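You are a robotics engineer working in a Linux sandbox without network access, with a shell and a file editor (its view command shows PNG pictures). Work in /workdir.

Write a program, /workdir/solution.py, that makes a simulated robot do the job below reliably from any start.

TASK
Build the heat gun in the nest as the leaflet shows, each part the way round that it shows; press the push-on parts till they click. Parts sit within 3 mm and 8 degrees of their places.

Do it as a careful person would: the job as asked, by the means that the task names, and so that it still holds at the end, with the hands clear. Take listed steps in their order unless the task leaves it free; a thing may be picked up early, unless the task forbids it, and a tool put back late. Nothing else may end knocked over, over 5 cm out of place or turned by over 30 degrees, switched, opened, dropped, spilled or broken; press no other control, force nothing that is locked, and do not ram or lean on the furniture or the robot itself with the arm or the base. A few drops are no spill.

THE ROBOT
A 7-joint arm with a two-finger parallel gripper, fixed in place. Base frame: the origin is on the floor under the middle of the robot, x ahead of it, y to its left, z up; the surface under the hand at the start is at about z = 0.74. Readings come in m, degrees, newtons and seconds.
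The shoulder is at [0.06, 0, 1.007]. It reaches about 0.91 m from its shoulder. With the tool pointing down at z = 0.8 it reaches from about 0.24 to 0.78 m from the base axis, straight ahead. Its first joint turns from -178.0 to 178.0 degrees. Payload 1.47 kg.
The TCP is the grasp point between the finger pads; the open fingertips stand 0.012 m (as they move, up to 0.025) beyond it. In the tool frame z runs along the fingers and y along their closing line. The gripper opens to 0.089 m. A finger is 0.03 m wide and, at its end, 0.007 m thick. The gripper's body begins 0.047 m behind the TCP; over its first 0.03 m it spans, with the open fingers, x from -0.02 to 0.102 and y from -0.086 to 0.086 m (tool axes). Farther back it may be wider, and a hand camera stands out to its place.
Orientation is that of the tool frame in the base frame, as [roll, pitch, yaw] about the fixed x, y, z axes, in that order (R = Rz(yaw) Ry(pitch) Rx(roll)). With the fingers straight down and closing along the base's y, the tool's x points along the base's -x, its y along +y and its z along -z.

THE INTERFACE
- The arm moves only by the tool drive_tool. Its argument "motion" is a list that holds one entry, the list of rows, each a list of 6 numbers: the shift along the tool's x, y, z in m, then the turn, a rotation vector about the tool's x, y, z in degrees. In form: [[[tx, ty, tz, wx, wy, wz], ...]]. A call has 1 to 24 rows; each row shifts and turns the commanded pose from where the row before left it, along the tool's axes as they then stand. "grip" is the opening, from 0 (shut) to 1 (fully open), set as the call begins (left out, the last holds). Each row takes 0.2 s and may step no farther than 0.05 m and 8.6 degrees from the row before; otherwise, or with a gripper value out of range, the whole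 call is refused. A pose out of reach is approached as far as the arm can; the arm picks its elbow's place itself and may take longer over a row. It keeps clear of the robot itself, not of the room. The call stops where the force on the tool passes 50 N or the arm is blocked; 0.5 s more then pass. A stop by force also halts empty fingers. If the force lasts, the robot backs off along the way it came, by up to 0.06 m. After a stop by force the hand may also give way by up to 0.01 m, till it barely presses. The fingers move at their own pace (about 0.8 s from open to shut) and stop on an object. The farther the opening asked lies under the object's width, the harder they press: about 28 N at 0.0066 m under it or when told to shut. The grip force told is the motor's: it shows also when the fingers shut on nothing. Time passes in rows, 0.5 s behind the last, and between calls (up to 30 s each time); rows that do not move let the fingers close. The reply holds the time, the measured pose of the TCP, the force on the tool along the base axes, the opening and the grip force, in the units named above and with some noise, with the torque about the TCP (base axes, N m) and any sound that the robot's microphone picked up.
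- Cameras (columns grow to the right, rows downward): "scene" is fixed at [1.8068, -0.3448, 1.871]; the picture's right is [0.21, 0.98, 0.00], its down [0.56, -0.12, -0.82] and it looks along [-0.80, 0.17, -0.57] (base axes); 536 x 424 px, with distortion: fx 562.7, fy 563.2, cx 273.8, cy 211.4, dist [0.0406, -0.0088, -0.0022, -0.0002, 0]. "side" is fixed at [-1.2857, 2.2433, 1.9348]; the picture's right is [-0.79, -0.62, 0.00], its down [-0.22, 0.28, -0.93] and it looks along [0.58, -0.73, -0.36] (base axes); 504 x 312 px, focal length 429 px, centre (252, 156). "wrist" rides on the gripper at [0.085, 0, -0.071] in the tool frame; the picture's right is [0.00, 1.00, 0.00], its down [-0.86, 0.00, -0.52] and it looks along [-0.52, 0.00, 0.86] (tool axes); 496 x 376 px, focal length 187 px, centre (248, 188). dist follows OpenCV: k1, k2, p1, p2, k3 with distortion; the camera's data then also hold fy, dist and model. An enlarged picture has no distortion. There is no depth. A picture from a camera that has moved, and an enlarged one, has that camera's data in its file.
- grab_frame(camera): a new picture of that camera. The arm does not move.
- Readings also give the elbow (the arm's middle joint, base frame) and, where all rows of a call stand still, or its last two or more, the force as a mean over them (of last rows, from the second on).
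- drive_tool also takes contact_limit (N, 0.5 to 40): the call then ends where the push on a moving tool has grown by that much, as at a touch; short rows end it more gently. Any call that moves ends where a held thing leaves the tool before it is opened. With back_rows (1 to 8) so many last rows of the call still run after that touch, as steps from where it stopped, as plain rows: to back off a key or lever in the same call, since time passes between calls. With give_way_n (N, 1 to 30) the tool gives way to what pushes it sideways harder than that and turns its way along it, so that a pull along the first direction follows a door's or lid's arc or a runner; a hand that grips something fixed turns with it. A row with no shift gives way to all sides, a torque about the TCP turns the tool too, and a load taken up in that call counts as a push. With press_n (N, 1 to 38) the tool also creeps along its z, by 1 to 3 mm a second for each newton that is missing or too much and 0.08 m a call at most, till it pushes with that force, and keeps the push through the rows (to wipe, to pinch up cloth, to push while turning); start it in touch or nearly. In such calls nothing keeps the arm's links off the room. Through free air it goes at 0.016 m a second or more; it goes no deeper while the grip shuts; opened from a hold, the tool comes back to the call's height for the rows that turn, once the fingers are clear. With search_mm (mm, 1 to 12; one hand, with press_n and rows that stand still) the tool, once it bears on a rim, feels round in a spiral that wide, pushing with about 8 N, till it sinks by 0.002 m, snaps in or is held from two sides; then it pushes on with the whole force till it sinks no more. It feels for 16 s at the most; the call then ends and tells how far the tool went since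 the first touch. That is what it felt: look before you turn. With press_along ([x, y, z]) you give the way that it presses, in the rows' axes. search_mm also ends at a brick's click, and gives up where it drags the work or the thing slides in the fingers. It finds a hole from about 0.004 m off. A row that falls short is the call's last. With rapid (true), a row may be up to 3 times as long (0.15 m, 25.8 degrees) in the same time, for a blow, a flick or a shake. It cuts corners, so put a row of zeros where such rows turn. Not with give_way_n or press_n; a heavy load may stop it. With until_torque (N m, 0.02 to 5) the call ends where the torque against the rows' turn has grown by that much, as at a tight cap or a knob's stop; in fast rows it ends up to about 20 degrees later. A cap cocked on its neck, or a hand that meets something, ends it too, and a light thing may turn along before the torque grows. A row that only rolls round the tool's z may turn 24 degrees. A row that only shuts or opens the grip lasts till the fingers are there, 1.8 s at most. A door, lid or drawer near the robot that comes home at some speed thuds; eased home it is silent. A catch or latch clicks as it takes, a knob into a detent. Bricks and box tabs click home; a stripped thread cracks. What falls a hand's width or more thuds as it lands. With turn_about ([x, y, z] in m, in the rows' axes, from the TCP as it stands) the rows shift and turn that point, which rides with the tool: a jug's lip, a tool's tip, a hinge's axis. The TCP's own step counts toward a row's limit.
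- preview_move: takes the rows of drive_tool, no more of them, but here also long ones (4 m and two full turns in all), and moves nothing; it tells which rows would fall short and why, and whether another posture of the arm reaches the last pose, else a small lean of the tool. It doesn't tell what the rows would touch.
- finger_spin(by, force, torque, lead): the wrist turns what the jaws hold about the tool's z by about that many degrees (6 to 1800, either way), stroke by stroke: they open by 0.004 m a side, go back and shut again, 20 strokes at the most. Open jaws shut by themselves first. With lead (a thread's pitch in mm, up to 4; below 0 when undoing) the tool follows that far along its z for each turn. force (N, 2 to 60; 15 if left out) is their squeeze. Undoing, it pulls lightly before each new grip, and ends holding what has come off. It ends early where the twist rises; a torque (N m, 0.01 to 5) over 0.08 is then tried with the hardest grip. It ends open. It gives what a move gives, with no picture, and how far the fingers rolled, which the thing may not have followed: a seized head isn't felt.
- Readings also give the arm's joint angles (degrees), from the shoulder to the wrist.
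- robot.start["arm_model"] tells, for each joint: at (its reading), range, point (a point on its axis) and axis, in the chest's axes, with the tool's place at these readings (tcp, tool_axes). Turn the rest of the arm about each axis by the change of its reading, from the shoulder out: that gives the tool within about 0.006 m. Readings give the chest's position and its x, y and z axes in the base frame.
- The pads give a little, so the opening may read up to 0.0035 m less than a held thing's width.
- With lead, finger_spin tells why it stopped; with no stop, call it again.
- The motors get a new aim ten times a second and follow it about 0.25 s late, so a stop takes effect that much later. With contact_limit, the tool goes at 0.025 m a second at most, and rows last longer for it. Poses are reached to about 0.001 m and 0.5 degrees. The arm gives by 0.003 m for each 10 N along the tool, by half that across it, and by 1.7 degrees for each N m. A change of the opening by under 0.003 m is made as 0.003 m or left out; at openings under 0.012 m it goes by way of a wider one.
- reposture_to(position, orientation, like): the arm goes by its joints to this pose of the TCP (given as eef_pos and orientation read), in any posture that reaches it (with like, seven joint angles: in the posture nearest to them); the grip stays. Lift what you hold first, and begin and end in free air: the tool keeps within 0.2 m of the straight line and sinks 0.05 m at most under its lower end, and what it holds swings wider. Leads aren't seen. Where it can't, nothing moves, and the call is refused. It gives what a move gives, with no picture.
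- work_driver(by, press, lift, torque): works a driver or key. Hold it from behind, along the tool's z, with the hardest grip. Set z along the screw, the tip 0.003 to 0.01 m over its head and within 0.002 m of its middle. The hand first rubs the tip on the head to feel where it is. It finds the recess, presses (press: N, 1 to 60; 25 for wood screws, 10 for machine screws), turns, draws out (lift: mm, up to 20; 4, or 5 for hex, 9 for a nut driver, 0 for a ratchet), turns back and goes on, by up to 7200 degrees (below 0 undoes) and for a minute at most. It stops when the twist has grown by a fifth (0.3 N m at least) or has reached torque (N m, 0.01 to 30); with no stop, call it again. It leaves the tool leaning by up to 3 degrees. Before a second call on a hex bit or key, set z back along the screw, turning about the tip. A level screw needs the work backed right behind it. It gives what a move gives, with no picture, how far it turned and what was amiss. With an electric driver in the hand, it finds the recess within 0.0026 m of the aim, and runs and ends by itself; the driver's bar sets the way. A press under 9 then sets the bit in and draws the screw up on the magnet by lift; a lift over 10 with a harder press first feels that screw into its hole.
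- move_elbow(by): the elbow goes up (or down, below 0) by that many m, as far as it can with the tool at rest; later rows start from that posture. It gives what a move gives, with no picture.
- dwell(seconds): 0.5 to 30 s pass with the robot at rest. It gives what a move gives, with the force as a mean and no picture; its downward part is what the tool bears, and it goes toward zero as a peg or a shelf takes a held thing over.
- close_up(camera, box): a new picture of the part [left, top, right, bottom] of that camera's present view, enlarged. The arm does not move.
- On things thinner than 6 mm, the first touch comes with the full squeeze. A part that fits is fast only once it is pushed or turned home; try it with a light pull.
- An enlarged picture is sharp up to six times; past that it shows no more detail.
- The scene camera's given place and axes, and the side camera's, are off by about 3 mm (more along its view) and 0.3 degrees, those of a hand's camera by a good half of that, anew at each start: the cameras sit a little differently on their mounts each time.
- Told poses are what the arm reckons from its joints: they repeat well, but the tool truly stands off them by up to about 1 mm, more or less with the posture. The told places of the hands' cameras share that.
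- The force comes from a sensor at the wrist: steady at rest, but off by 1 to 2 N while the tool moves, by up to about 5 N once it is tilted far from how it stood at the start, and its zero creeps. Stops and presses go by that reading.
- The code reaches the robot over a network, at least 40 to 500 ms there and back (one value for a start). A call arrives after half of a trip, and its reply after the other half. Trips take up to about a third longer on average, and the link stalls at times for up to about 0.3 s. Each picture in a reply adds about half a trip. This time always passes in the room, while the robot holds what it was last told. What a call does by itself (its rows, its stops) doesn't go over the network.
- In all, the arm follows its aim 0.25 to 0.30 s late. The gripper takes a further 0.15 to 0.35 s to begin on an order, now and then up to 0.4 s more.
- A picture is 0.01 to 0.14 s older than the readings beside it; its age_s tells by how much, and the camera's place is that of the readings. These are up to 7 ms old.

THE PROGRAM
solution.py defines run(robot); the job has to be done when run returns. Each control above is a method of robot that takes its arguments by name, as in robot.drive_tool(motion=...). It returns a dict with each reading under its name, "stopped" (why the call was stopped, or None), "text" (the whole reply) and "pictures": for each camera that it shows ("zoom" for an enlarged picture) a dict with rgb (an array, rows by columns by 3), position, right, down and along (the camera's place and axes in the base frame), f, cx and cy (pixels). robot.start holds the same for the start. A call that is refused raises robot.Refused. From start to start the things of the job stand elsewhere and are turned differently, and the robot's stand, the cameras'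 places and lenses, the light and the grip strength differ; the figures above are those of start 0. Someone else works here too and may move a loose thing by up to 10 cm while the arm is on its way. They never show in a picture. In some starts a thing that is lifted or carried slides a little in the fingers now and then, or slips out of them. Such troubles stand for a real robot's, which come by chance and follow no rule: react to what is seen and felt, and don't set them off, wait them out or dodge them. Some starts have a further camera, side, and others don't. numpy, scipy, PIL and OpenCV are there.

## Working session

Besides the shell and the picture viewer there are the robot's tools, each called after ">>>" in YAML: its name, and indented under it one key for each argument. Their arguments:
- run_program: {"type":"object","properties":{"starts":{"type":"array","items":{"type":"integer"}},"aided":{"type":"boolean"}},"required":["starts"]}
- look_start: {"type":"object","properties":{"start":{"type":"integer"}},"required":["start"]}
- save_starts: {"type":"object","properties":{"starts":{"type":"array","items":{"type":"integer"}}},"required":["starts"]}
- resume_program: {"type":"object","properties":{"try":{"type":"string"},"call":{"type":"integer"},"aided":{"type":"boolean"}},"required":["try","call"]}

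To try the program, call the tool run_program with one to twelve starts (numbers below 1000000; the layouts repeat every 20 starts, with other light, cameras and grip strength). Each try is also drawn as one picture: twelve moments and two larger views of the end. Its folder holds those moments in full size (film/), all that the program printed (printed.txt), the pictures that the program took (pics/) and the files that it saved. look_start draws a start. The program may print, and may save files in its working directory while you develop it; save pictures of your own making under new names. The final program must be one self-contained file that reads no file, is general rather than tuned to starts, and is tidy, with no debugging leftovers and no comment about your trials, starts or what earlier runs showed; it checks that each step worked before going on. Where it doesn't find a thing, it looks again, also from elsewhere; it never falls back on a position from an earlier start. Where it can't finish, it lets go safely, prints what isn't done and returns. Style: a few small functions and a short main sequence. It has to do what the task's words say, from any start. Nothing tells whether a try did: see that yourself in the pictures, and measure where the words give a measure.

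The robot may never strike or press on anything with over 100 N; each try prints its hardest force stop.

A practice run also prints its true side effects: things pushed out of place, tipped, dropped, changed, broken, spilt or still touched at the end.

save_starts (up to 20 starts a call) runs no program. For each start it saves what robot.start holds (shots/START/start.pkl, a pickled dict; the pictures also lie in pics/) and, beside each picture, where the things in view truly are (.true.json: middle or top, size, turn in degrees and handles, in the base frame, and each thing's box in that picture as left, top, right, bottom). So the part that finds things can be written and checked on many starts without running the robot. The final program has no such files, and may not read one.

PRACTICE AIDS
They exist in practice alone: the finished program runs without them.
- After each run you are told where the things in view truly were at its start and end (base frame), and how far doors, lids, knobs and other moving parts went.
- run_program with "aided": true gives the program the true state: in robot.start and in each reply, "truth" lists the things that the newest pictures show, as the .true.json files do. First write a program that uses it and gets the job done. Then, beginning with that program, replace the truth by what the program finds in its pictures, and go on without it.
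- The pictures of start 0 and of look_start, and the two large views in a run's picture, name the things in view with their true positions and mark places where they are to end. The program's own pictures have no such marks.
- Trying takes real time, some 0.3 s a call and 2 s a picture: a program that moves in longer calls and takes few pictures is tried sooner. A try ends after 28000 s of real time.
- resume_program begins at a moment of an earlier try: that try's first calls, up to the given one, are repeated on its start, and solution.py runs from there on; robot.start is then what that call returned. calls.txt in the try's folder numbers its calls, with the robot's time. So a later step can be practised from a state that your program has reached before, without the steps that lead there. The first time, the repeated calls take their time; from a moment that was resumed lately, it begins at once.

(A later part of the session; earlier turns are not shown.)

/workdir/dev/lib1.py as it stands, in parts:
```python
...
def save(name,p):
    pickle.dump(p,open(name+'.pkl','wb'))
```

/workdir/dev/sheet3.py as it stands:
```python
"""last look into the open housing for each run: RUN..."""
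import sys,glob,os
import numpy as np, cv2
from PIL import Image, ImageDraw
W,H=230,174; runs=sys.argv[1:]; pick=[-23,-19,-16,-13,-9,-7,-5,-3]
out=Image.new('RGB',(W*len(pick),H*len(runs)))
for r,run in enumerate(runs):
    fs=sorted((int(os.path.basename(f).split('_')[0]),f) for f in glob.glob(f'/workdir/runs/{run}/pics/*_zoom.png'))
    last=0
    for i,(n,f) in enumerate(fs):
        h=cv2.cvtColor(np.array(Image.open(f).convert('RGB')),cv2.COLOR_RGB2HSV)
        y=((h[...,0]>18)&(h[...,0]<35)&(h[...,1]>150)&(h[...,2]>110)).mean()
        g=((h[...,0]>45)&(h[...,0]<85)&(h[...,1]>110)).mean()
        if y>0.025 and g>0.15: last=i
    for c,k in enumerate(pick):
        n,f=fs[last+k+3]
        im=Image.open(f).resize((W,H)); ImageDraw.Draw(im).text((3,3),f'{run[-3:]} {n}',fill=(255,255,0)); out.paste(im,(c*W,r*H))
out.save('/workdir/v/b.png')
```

```bash
cd /workdir; ls; cmp solution.py dev/final_064.py && echo same; wc solution.py; ls -d runs/* 2>/dev/null | tail
```

```text
__pycache__
dev
ph15
ph15b
pics
runs
shots
solution.py
src
start0
sv
v
same
 1725 11586 89180 solution.py
runs/063_start147
runs/063_start149
runs/064_start141
runs/064_start143
runs/064_start144
runs/064_start145
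runs/064_start146
runs/064_start147
runs/064_start152
runs/064_start153
```

```bash
cd /workdir
cat > dev/knobs.py <<'E'
import sys,glob
from PIL import Image, ImageDraw
ims=[]
for r in sys.argv[1:]:
    f=sorted(glob.glob(f'runs/{r}/pics/*zoom*.png'))
    im=Image.open(f[-3]).convert('RGB').resize((496,376))
    ImageDraw.Draw(im).text((5,5),r+' '+f[-3].split('/')[-1],fill=(255,0,0))
    ims.append(im)
W=2 if len(ims)<=4 else 3
H=(len(ims)+W-1)//W
s=Image.new('RGB',(496*W,376*H))
for i,im in enumerate(ims): s.paste(im,(496*(i%W),376*(i//W)))
s.save('v/k.png')
E
python dev/knobs.py 064_start143 064_start145 064_start146 064_start141; python dev/sheet3.py 064_start141 064_start143 064_start144 064_start145 064_start146 064_start147 064_start152 064_start153
```

```text
(no output)
```

>>> run_program:
  starts: [148,150,151,154]

```text
start 148: the program ran to its end; ended at 1634 s after 753 calls; force stops 0; side effects: none; picture: runs/065_start148/film.png
truly, at the start (base frame, m): lower housing half middle [0.367, -0.052, 0.758], turned -89.0 degrees; air grille middle [0.545, -0.232, 0.774], turned 10.0 degrees; vane ring middle [0.552, -0.275, 0.774], turned 7.0 degrees; heater cartridge middle [0.608, -0.205, 0.772], turned 3.0 degrees; fan motor middle [0.283, 0.084, 0.767], turned -104.0 degrees; ceramic cutout middle [0.425, 0.31, 0.754], turned 80.0 degrees; trigger switch middle [0.285, 0.222, 0.754], turned 89.0 degrees; speed board middle [0.601, 0.309, 0.754], turned 78.0 degrees; block capacitor middle [0.281, 0.17, 0.754], turned 129.0 degrees; mains inlet middle [0.298, 0.509, 0.755], turned 135.0 degrees; trigger middle [0.308, 0.297, 0.751], turned -97.0 degrees; fan wheel middle [0.342, -0.387, 0.748], turned 133.0 degrees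; upper housing half middle [0.481, 0.45, 0.759], turned -81.0 degrees; heat shield middle [0.536, -0.165, 0.778], turned -81.0 degrees; spot nozzle middle [0.551, -0.029, 0.755], turned 75.0 degrees; grip pad middle [0.303, -0.212, 0.745], turned 15.0 degrees
truly, at the end (base frame, m): lower housing half middle [0.444, 0.154, 0.783], turned -90.0 degrees; trigger middle [0.442, 0.154, 0.793], turned -103.0 degrees; upper housing half middle [0.444, 0.154, 0.813], turned -90.0 degrees; heat shield middle [0.514, 0.052, 0.793], turned 36.0 degrees; spot nozzle middle [0.513, -0.001, 0.792], turned -1.0 degrees; grip pad middle [0.426, 0.176, 0.819], turned 90.0 degrees; heat knob middle [0.514, 0.174, 0.83], turned -118.0 degrees; leaflet middle [0.748, 0.21, 0.873], turned -93.0 degrees; parts rest middle [0.571, -0.213, 0.751], turned -82.0 degrees
Mishap with the fan wheel: the fan wheel has left the fingers.
Mishap with the grip pad: the grip pad has left the fingers.

start 150: the program ran to its end; ended at 1659 s after 710 calls; force stops 0; side effects: none; picture: runs/065_start150/film.png
truly, at the start (base frame, m): lower housing half middle [0.47, -0.177, 0.758], turned -88.0 degrees; air grille middle [0.641, -0.378, 0.774], turned 3.0 degrees; vane ring middle [0.642, -0.422, 0.774], turned 0.0 degrees; heater cartridge middle [0.706, -0.359, 0.772], turned -3.0 degrees; fan motor middle [0.671, -0.125, 0.767], turned -3.0 degrees; ceramic cutout middle [0.599, 0.241, 0.754], turned 66.0 degrees; trigger switch middle [0.427, 0.289, 0.754], turned -99.0 degrees; speed board middle [0.375, -0.025, 0.754], turned -137.0 degrees; block capacitor middle [0.74, 0.047, 0.754], turned 176.0 degrees; mains inlet middle [0.516, 0.25, 0.755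], turned 106.0 degrees; trigger middle [0.678, 0.26, 0.751], turned -61.0 degrees; fan wheel middle [0.801, -0.269, 0.748], turned 178.0 degrees; upper housing half middle [0.657, 0.437, 0.759], turned 165.0 degrees; heat shield middle [0.639, -0.311, 0.778], turned -88.0 degrees; spot nozzle middle [0.49, -0.441, 0.755], turned 156.0 degrees; grip pad middle [0.379, -0.349, 0.745], turned -129.0 degrees
truly, at the end (base frame, m): lower housing half middle [0.543, 0.054, 0.783], turned -91.0 degrees; air grille middle [0.614, 0.141, 0.793], turned 0.0 degrees; trigger middle [0.542, 0.053, 0.793], turned -104.0 degrees; upper housing half middle [0.543, 0.054, 0.813], turned -90.0 degrees; heat shield middle [0.613, -0.049, 0.793], turned 81.0 degrees; spot nozzle middle [0.612, -0.102, 0.792], turned -1.0 degrees; grip pad middle [0.526, 0.076, 0.819], turned -90.0 degrees; heat knob middle [0.614, 0.073, 0.83], turned 11.0 degrees; leaflet middle [0.917, 0.023, 0.873], turned -95.0 degrees
Mishap with the heater: the motor is not where it was.

start 151: the program ran to its end; ended at 1467 s after 688 calls; force stops 0; side effects: none; picture: runs/065_start151/film.png
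truly, at the start (base frame, m): lower housing half middle [0.417, -0.012, 0.758], turned -90.0 degrees; air grille middle [0.665, -0.21, 0.774], turned 19.0 degrees; vane ring middle [0.678, -0.252, 0.774], turned 16.0 degrees; heater cartridge middle [0.722, -0.173, 0.772], turned 12.0 degrees; fan motor middle [0.477, -0.26, 0.767], turned -18.0 degrees; ceramic cutout middle [0.318, 0.435, 0.754], turned 72.0 degrees; trigger switch middle [0.406, 0.397, 0.754], turned 154.0 degrees; speed board middle [0.67, 0.247, 0.754], turned 53.0 degrees; block capacitor middle [0.422, 0.656, 0.754], turned -156.0 degrees; mains inlet middle [0.446, 0.603, 0.755], turned 53.0 degrees; trigger middle [0.461, 0.465, 0.751], turned 117.0 degrees; fan wheel middle [0.422, -0.193, 0.748], turned 176.0 degrees; upper housing half middle [0.618, 0.513, 0.759], turned 77.0 degrees; heat shield middle [0.644, -0.146, 0.778], turned -72.0 degrees; spot nozzle middle [0.431, -0.351, 0.755], turned -82.0 degrees; grip pad middle [0.66, -0.024, 0.745], turned -8.0 degrees
truly, at the end (base frame, m): lower housing half middle [0.495, 0.204, 0.783], turned -90.0 degrees; trigger middle [0.493, 0.204, 0.793], turned -103.0 degrees; upper housing half middle [0.495, 0.204, 0.813], turned -90.0 degrees; heat shield middle [0.566, 0.102, 0.793], turned 139.0 degrees; spot nozzle middle [0.566, 0.049, 0.792], turned 0.0 degrees; grip pad middle [0.477, 0.226, 0.819], turned 90.0 degrees; heat knob middle [0.565, 0.224, 0.83], turned -156.0 degrees; leaflet middle [0.852, 0.153, 0.873], turned -79.0 degrees

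start 154: the program ran to its end; ended at 1929 s after 823 calls; force stops 0; side effects: none; picture: runs/065_start154/film.png
truly, at the start (base frame, m): lower housing half middle [0.582, -0.239, 0.758], turned 1.0 degrees; air grille middle [0.611, -0.483, 0.774], turned 21.0 degrees; vane ring middle [0.626, -0.525, 0.774], turned 18.0 degrees; heater cartridge middle [0.668, -0.445, 0.772], turned 14.0 degrees; fan motor middle [0.416, -0.304, 0.767], turned 49.0 degrees; ceramic cutout middle [0.425, 0.132, 0.754], turned -63.0 degrees; trigger switch middle [0.437, 0.34, 0.754], turned -7.0 degrees; speed board middle [0.675, 0.006, 0.754], turned 178.0 degrees; block capacitor middle [0.339, -0.164, 0.754], turned 129.0 degrees; mains inlet middle [0.537, 0.133, 0.755], turned -129.0 degrees; trigger middle [0.627, 0.139, 0.751], turned -24.0 degrees; fan wheel middle [0.464, -0.507, 0.748], turned -169.0 degrees; upper housing half middle [0.588, 0.33, 0.759], turned -172.0 degrees; heat shield middle [0.589, -0.42, 0.778], turned -70.0 degrees; spot nozzle middle [0.456, -0.413, 0.755], turned -75.0 degrees; grip pad middle [0.397, -0.413, 0.745], turned 5.0 degrees
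truly, at the end (base frame, m): lower housing half middle [0.495, -0.046, 0.783], turned -90.0 degrees; air grille middle [0.565, 0.042, 0.793], turned -180.0 degrees; heater cartridge middle [0.565, -0.127, 0.794], turned 9.0 degrees; trigger middle [0.493, -0.047, 0.793], turned -102.0 degrees; upper housing half middle [0.495, -0.046, 0.813], turned -90.0 degrees; heat shield middle [0.565, -0.148, 0.793], turned 80.0 degrees; spot nozzle middle [0.564, -0.201, 0.792], turned -1.0 degrees; grip pad middle [0.477, -0.024, 0.819], turned 90.0 degrees; heat knob middle [0.565, -0.026, 0.83], turned 128.0 degrees; leaflet middle [0.857, 0.014, 0.873], turned -100.0 degrees
Mishap with the motor: the motor is not where it was.
Mishap with the inlet: the inlet has left the fingers.
```

```bash
cd /workdir; cmp solution.py dev/final_064.py && echo same; cp v/b.png v/b64.png; python dev/sheet3.py 065_start148 065_start150 065_start151 065_start154; cp v/b.png v/b65.png; ls -la v/k.png v/b64.png v/b65.png; for r in runs/064_* runs/065_*; do echo "== $r"; cat $r/printed.txt; done
```

```text
same
-rw-r--r-- 1 agent agent 3624620 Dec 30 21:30 v/b64.png
-rw-r--r-- 1 agent agent 1758539 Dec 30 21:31 v/b65.png
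-rw-r--r-- 1 agent agent  908663 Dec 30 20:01 v/k.png
== runs/064_start141
== runs/064_start143
Mishap with the switch: the switch can't be taken up.
Mishap with the switch: the grip missed.
Mishap with the switch: the grip missed.
Mishap with the switch: the grip missed.
== runs/064_start144
Mishap with the fan wheel: the wheel does not go on.
Mishap with the fan wheel: the lower half is not where it was.
== runs/064_start145
Mishap with the grip pad: the grip pad has left the fingers.
== runs/064_start146
Mishap with the vane ring: the vane ring has left the fingers.
== runs/064_start147
== runs/064_start152
Mishap with the lower half: the lower half has left the fingers.
Mishap with the fan wheel: the wheel does not go on.
Mishap with the fan wheel: the lower half is not where it was.
Mishap with the upper half: the upper half is not where it was.
Mishap with the upper half: the upper half has left the fingers.
== runs/064_start153
Mishap with the lower half: the lower half has left the fingers.
Mishap with the motor: the motor does not go in.
Mishap with the fan wheel: the fan wheel is not where it was.
== runs/065_start148
Mishap with the fan wheel: the fan wheel has left the fingers.
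Mishap with the grip pad: the grip pad has left the fingers.
== runs/065_start150
Mishap with the heater: the motor is not where it was.
== runs/065_start151
== runs/065_start154
Mishap with the motor: the motor is not where it was.
Mishap with the inlet: the inlet has left the fingers.
```

View /workdir/v/k.png

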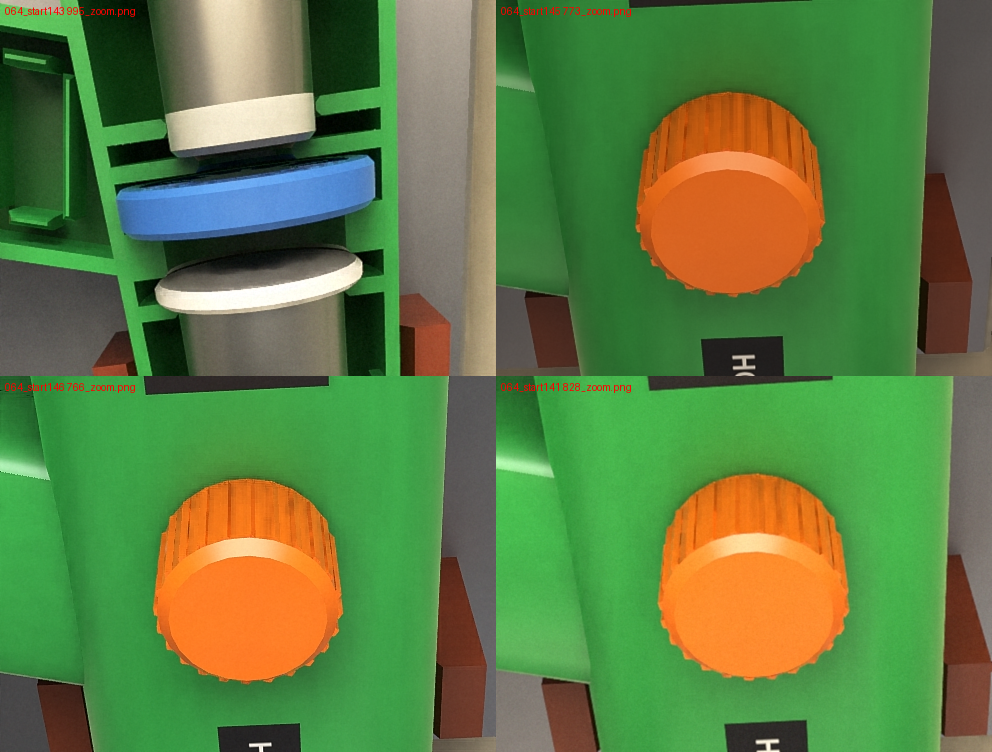

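```bash
cd /workdir; sed -i "s|f=sorted(glob.glob(f'runs/{r}/pics/\*zoom\*.png'))|f=sorted(glob.glob(f'runs/{r}/pics/*zoom*.png'),key=lambda p:int(p.split('/')[-1].split('_')[0]))|" dev/knobs.py; python dev/knobs.py 064_start143 064_start141; cat dev/sheet3.py
```

```text
"""last look into the open housing for each run: RUN..."""
import sys,glob,os
import numpy as np, cv2
from PIL import Image, ImageDraw
W,H=230,174; runs=sys.argv[1:]; pick=[-23,-19,-16,-13,-9,-7,-5,-3]
out=Image.new('RGB',(W*len(pick),H*len(runs)))
for r,run in enumerate(runs):
    fs=sorted((int(os.path.basename(f).split('_')[0]),f) for f in glob.glob(f'/workdir/runs/{run}/pics/*_zoom.png'))
    last=0
    for i,(n,f) in enumerate(fs):
        h=cv2.cvtColor(np.array(Image.open(f).convert('RGB')),cv2.COLOR_RGB2HSV)
        y=((h[...,0]>18)&(h[...,0]<35)&(h[...,1]>150)&(h[...,2]>110)).mean()
        g=((h[...,0]>45)&(h[...,0]<85)&(h[...,1]>110)).mean()
        if y>0.025 and g>0.15: last=i
    for c,k in enumerate(pick):
        n,f=fs[last+k+3]
        im=Image.open(f).resize((W,H)); ImageDraw.Draw(im).text((3,3),f'{run[-3:]} {n}',fill=(255,255,0)); out.paste(im,(c*W,r*H))
out.save('/workdir/v/b.png')
```

View /workdir/v/b64.png

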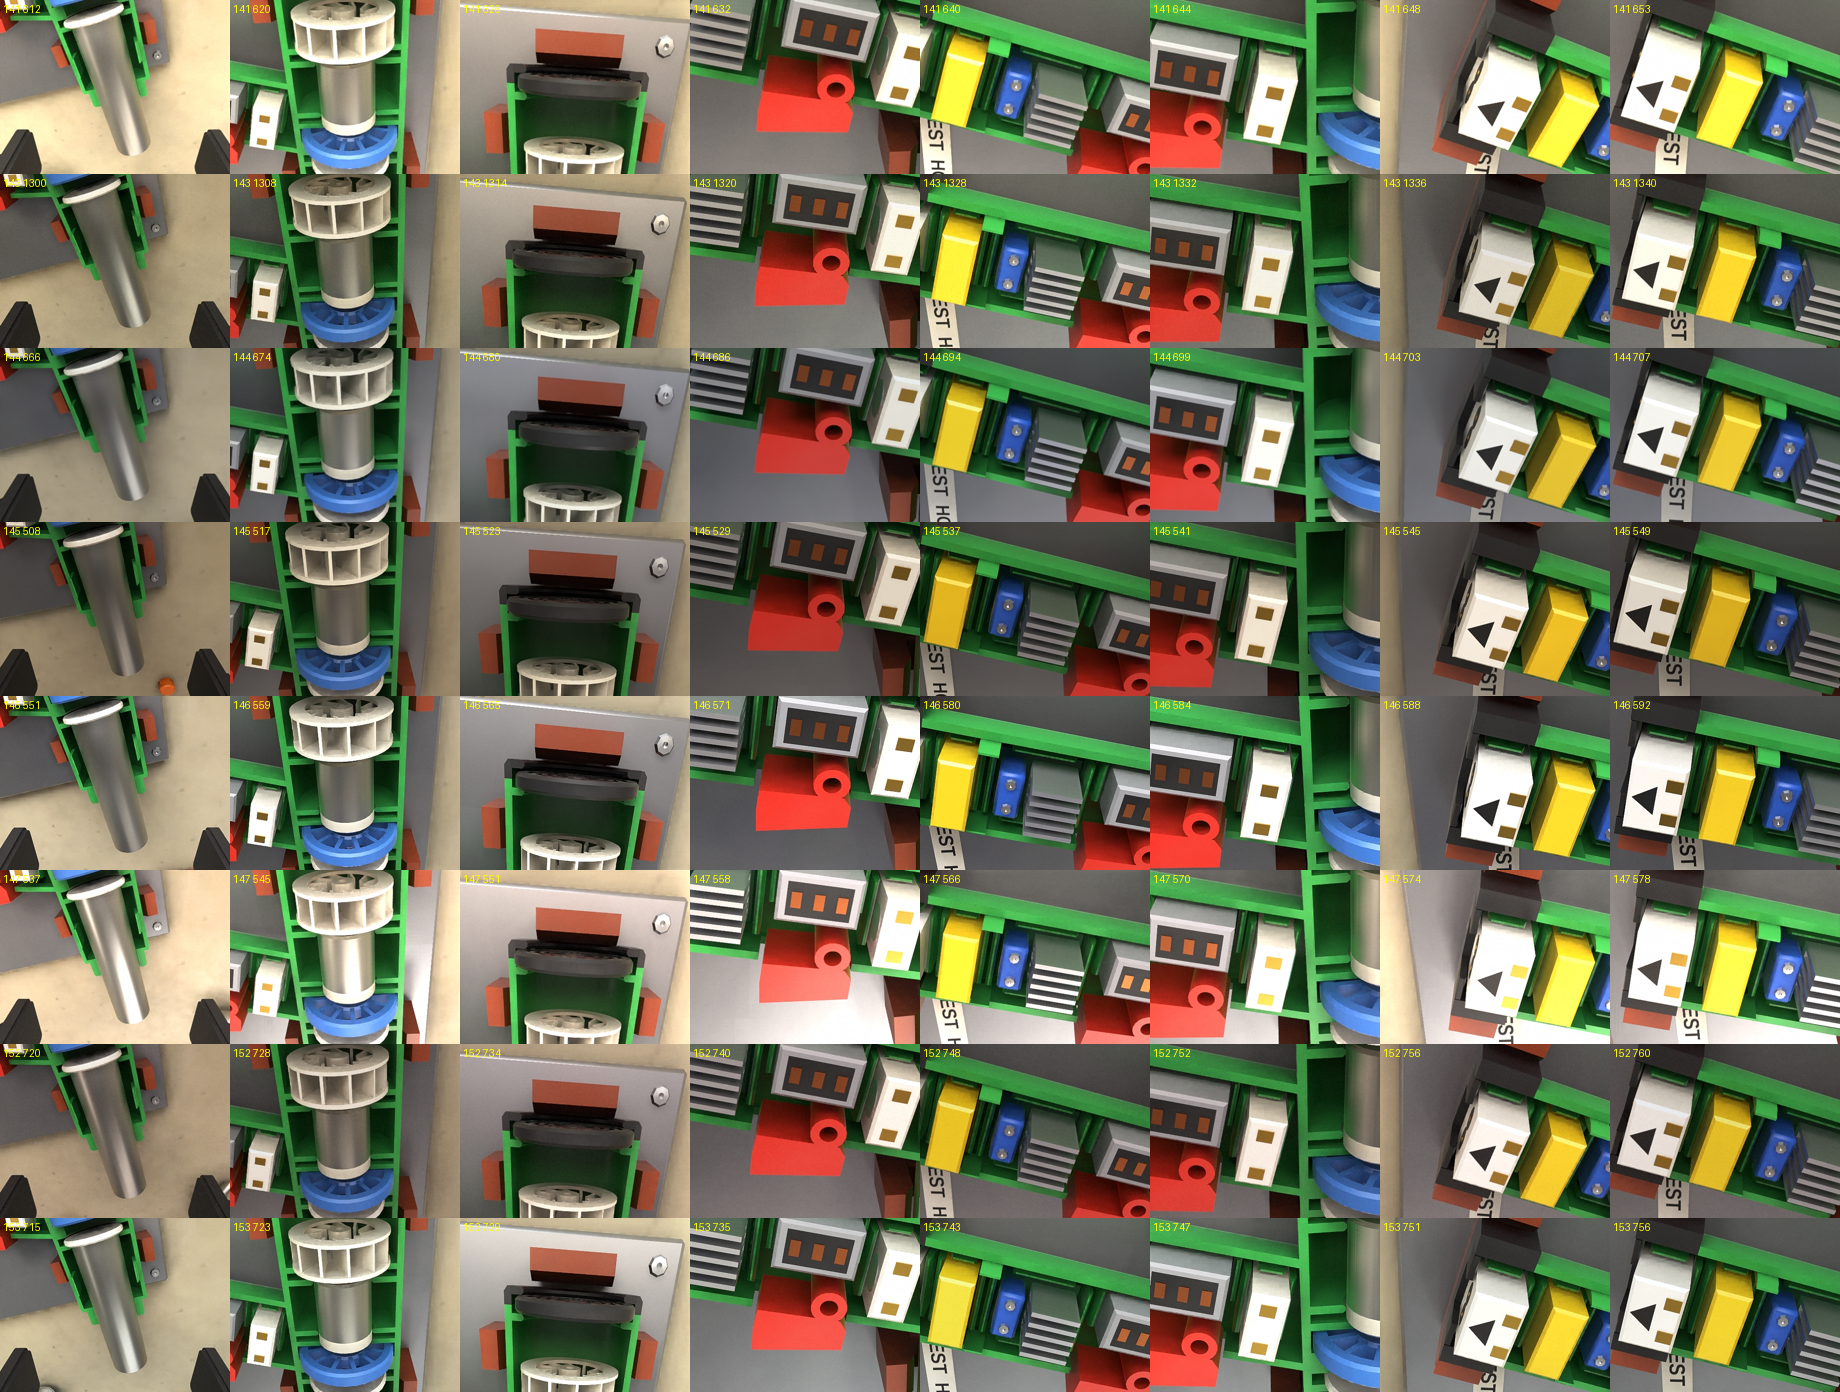

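View /workdir/v/b65.png

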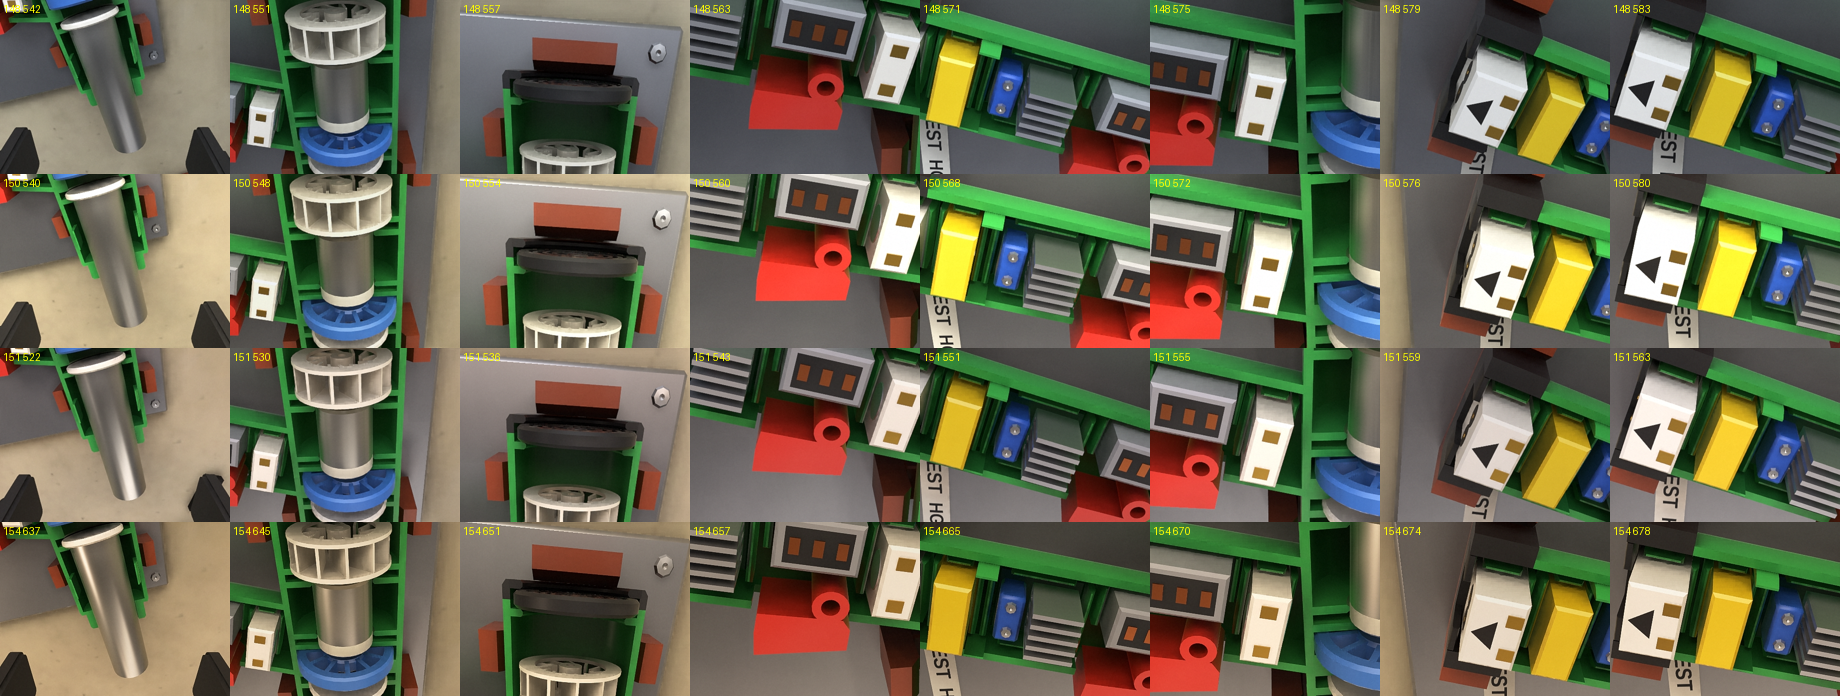

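View /workdir/v/k.png

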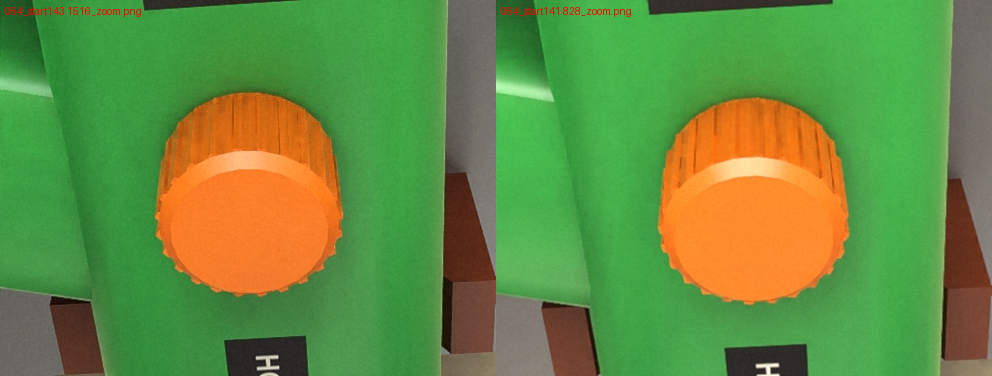

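View /workdir/runs/064_start143/film.png

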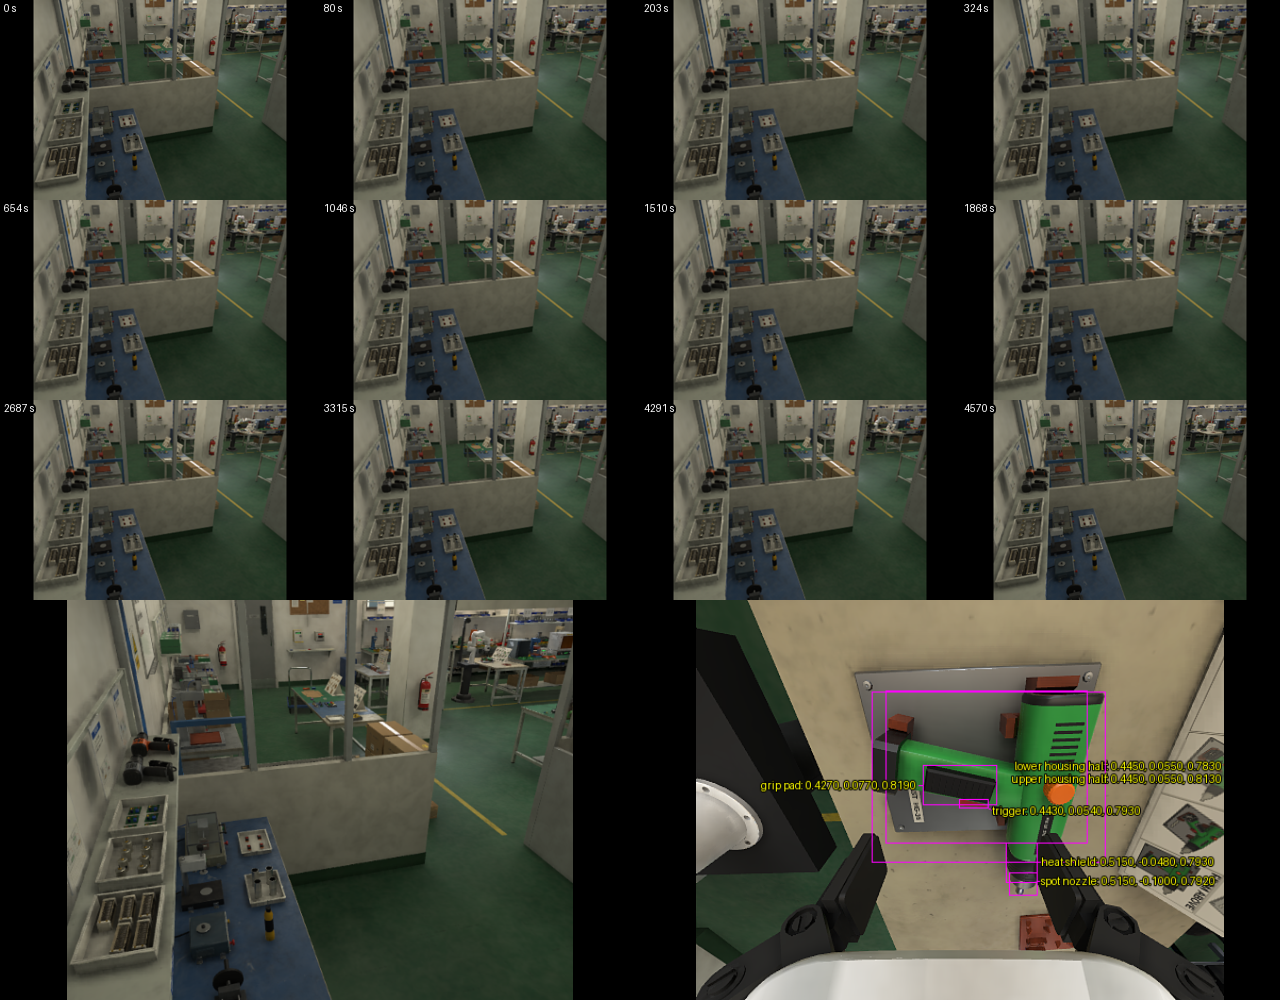

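```bash
cd /workdir; python -m py_compile solution.py && echo compiles; grep -nE "^\s*(import|from) " solution.py; grep -nE "open\(|pickle|truth|/workdir|\.load\(|imread|imwrite" solution.py; for r in runs/064_* runs/065_*; do echo "$r $(grep -ci 'snap' $r/calls.txt) $(grep -ci 'pop' $r/calls.txt)"; done; head -3 runs/065_start151/calls.txt
```

```text
compiles
6:from collections import namedtuple
7:from contextlib import suppress
8:from functools import lru_cache
9:from itertools import islice, product
11:import cv2
12:import numpy as np
13:from scipy.optimize import linear_sum_assignment
14:from scipy.spatial import ConvexHull
15:from scipy.spatial.transform import Rotation
runs/064_start141 0 0
runs/064_start143 0 0
runs/064_start144 0 0
runs/064_start145 0 0
runs/064_start146 0 0
runs/064_start147 0 0
runs/064_start152 0 0
runs/064_start153 0 0
runs/065_start148 0 0
runs/065_start150 0 0
runs/065_start151 0 0
runs/065_start154 0 0
1 5.9 s drive_tool
2 8.0 s drive_tool
3 8.1 s close_up
```

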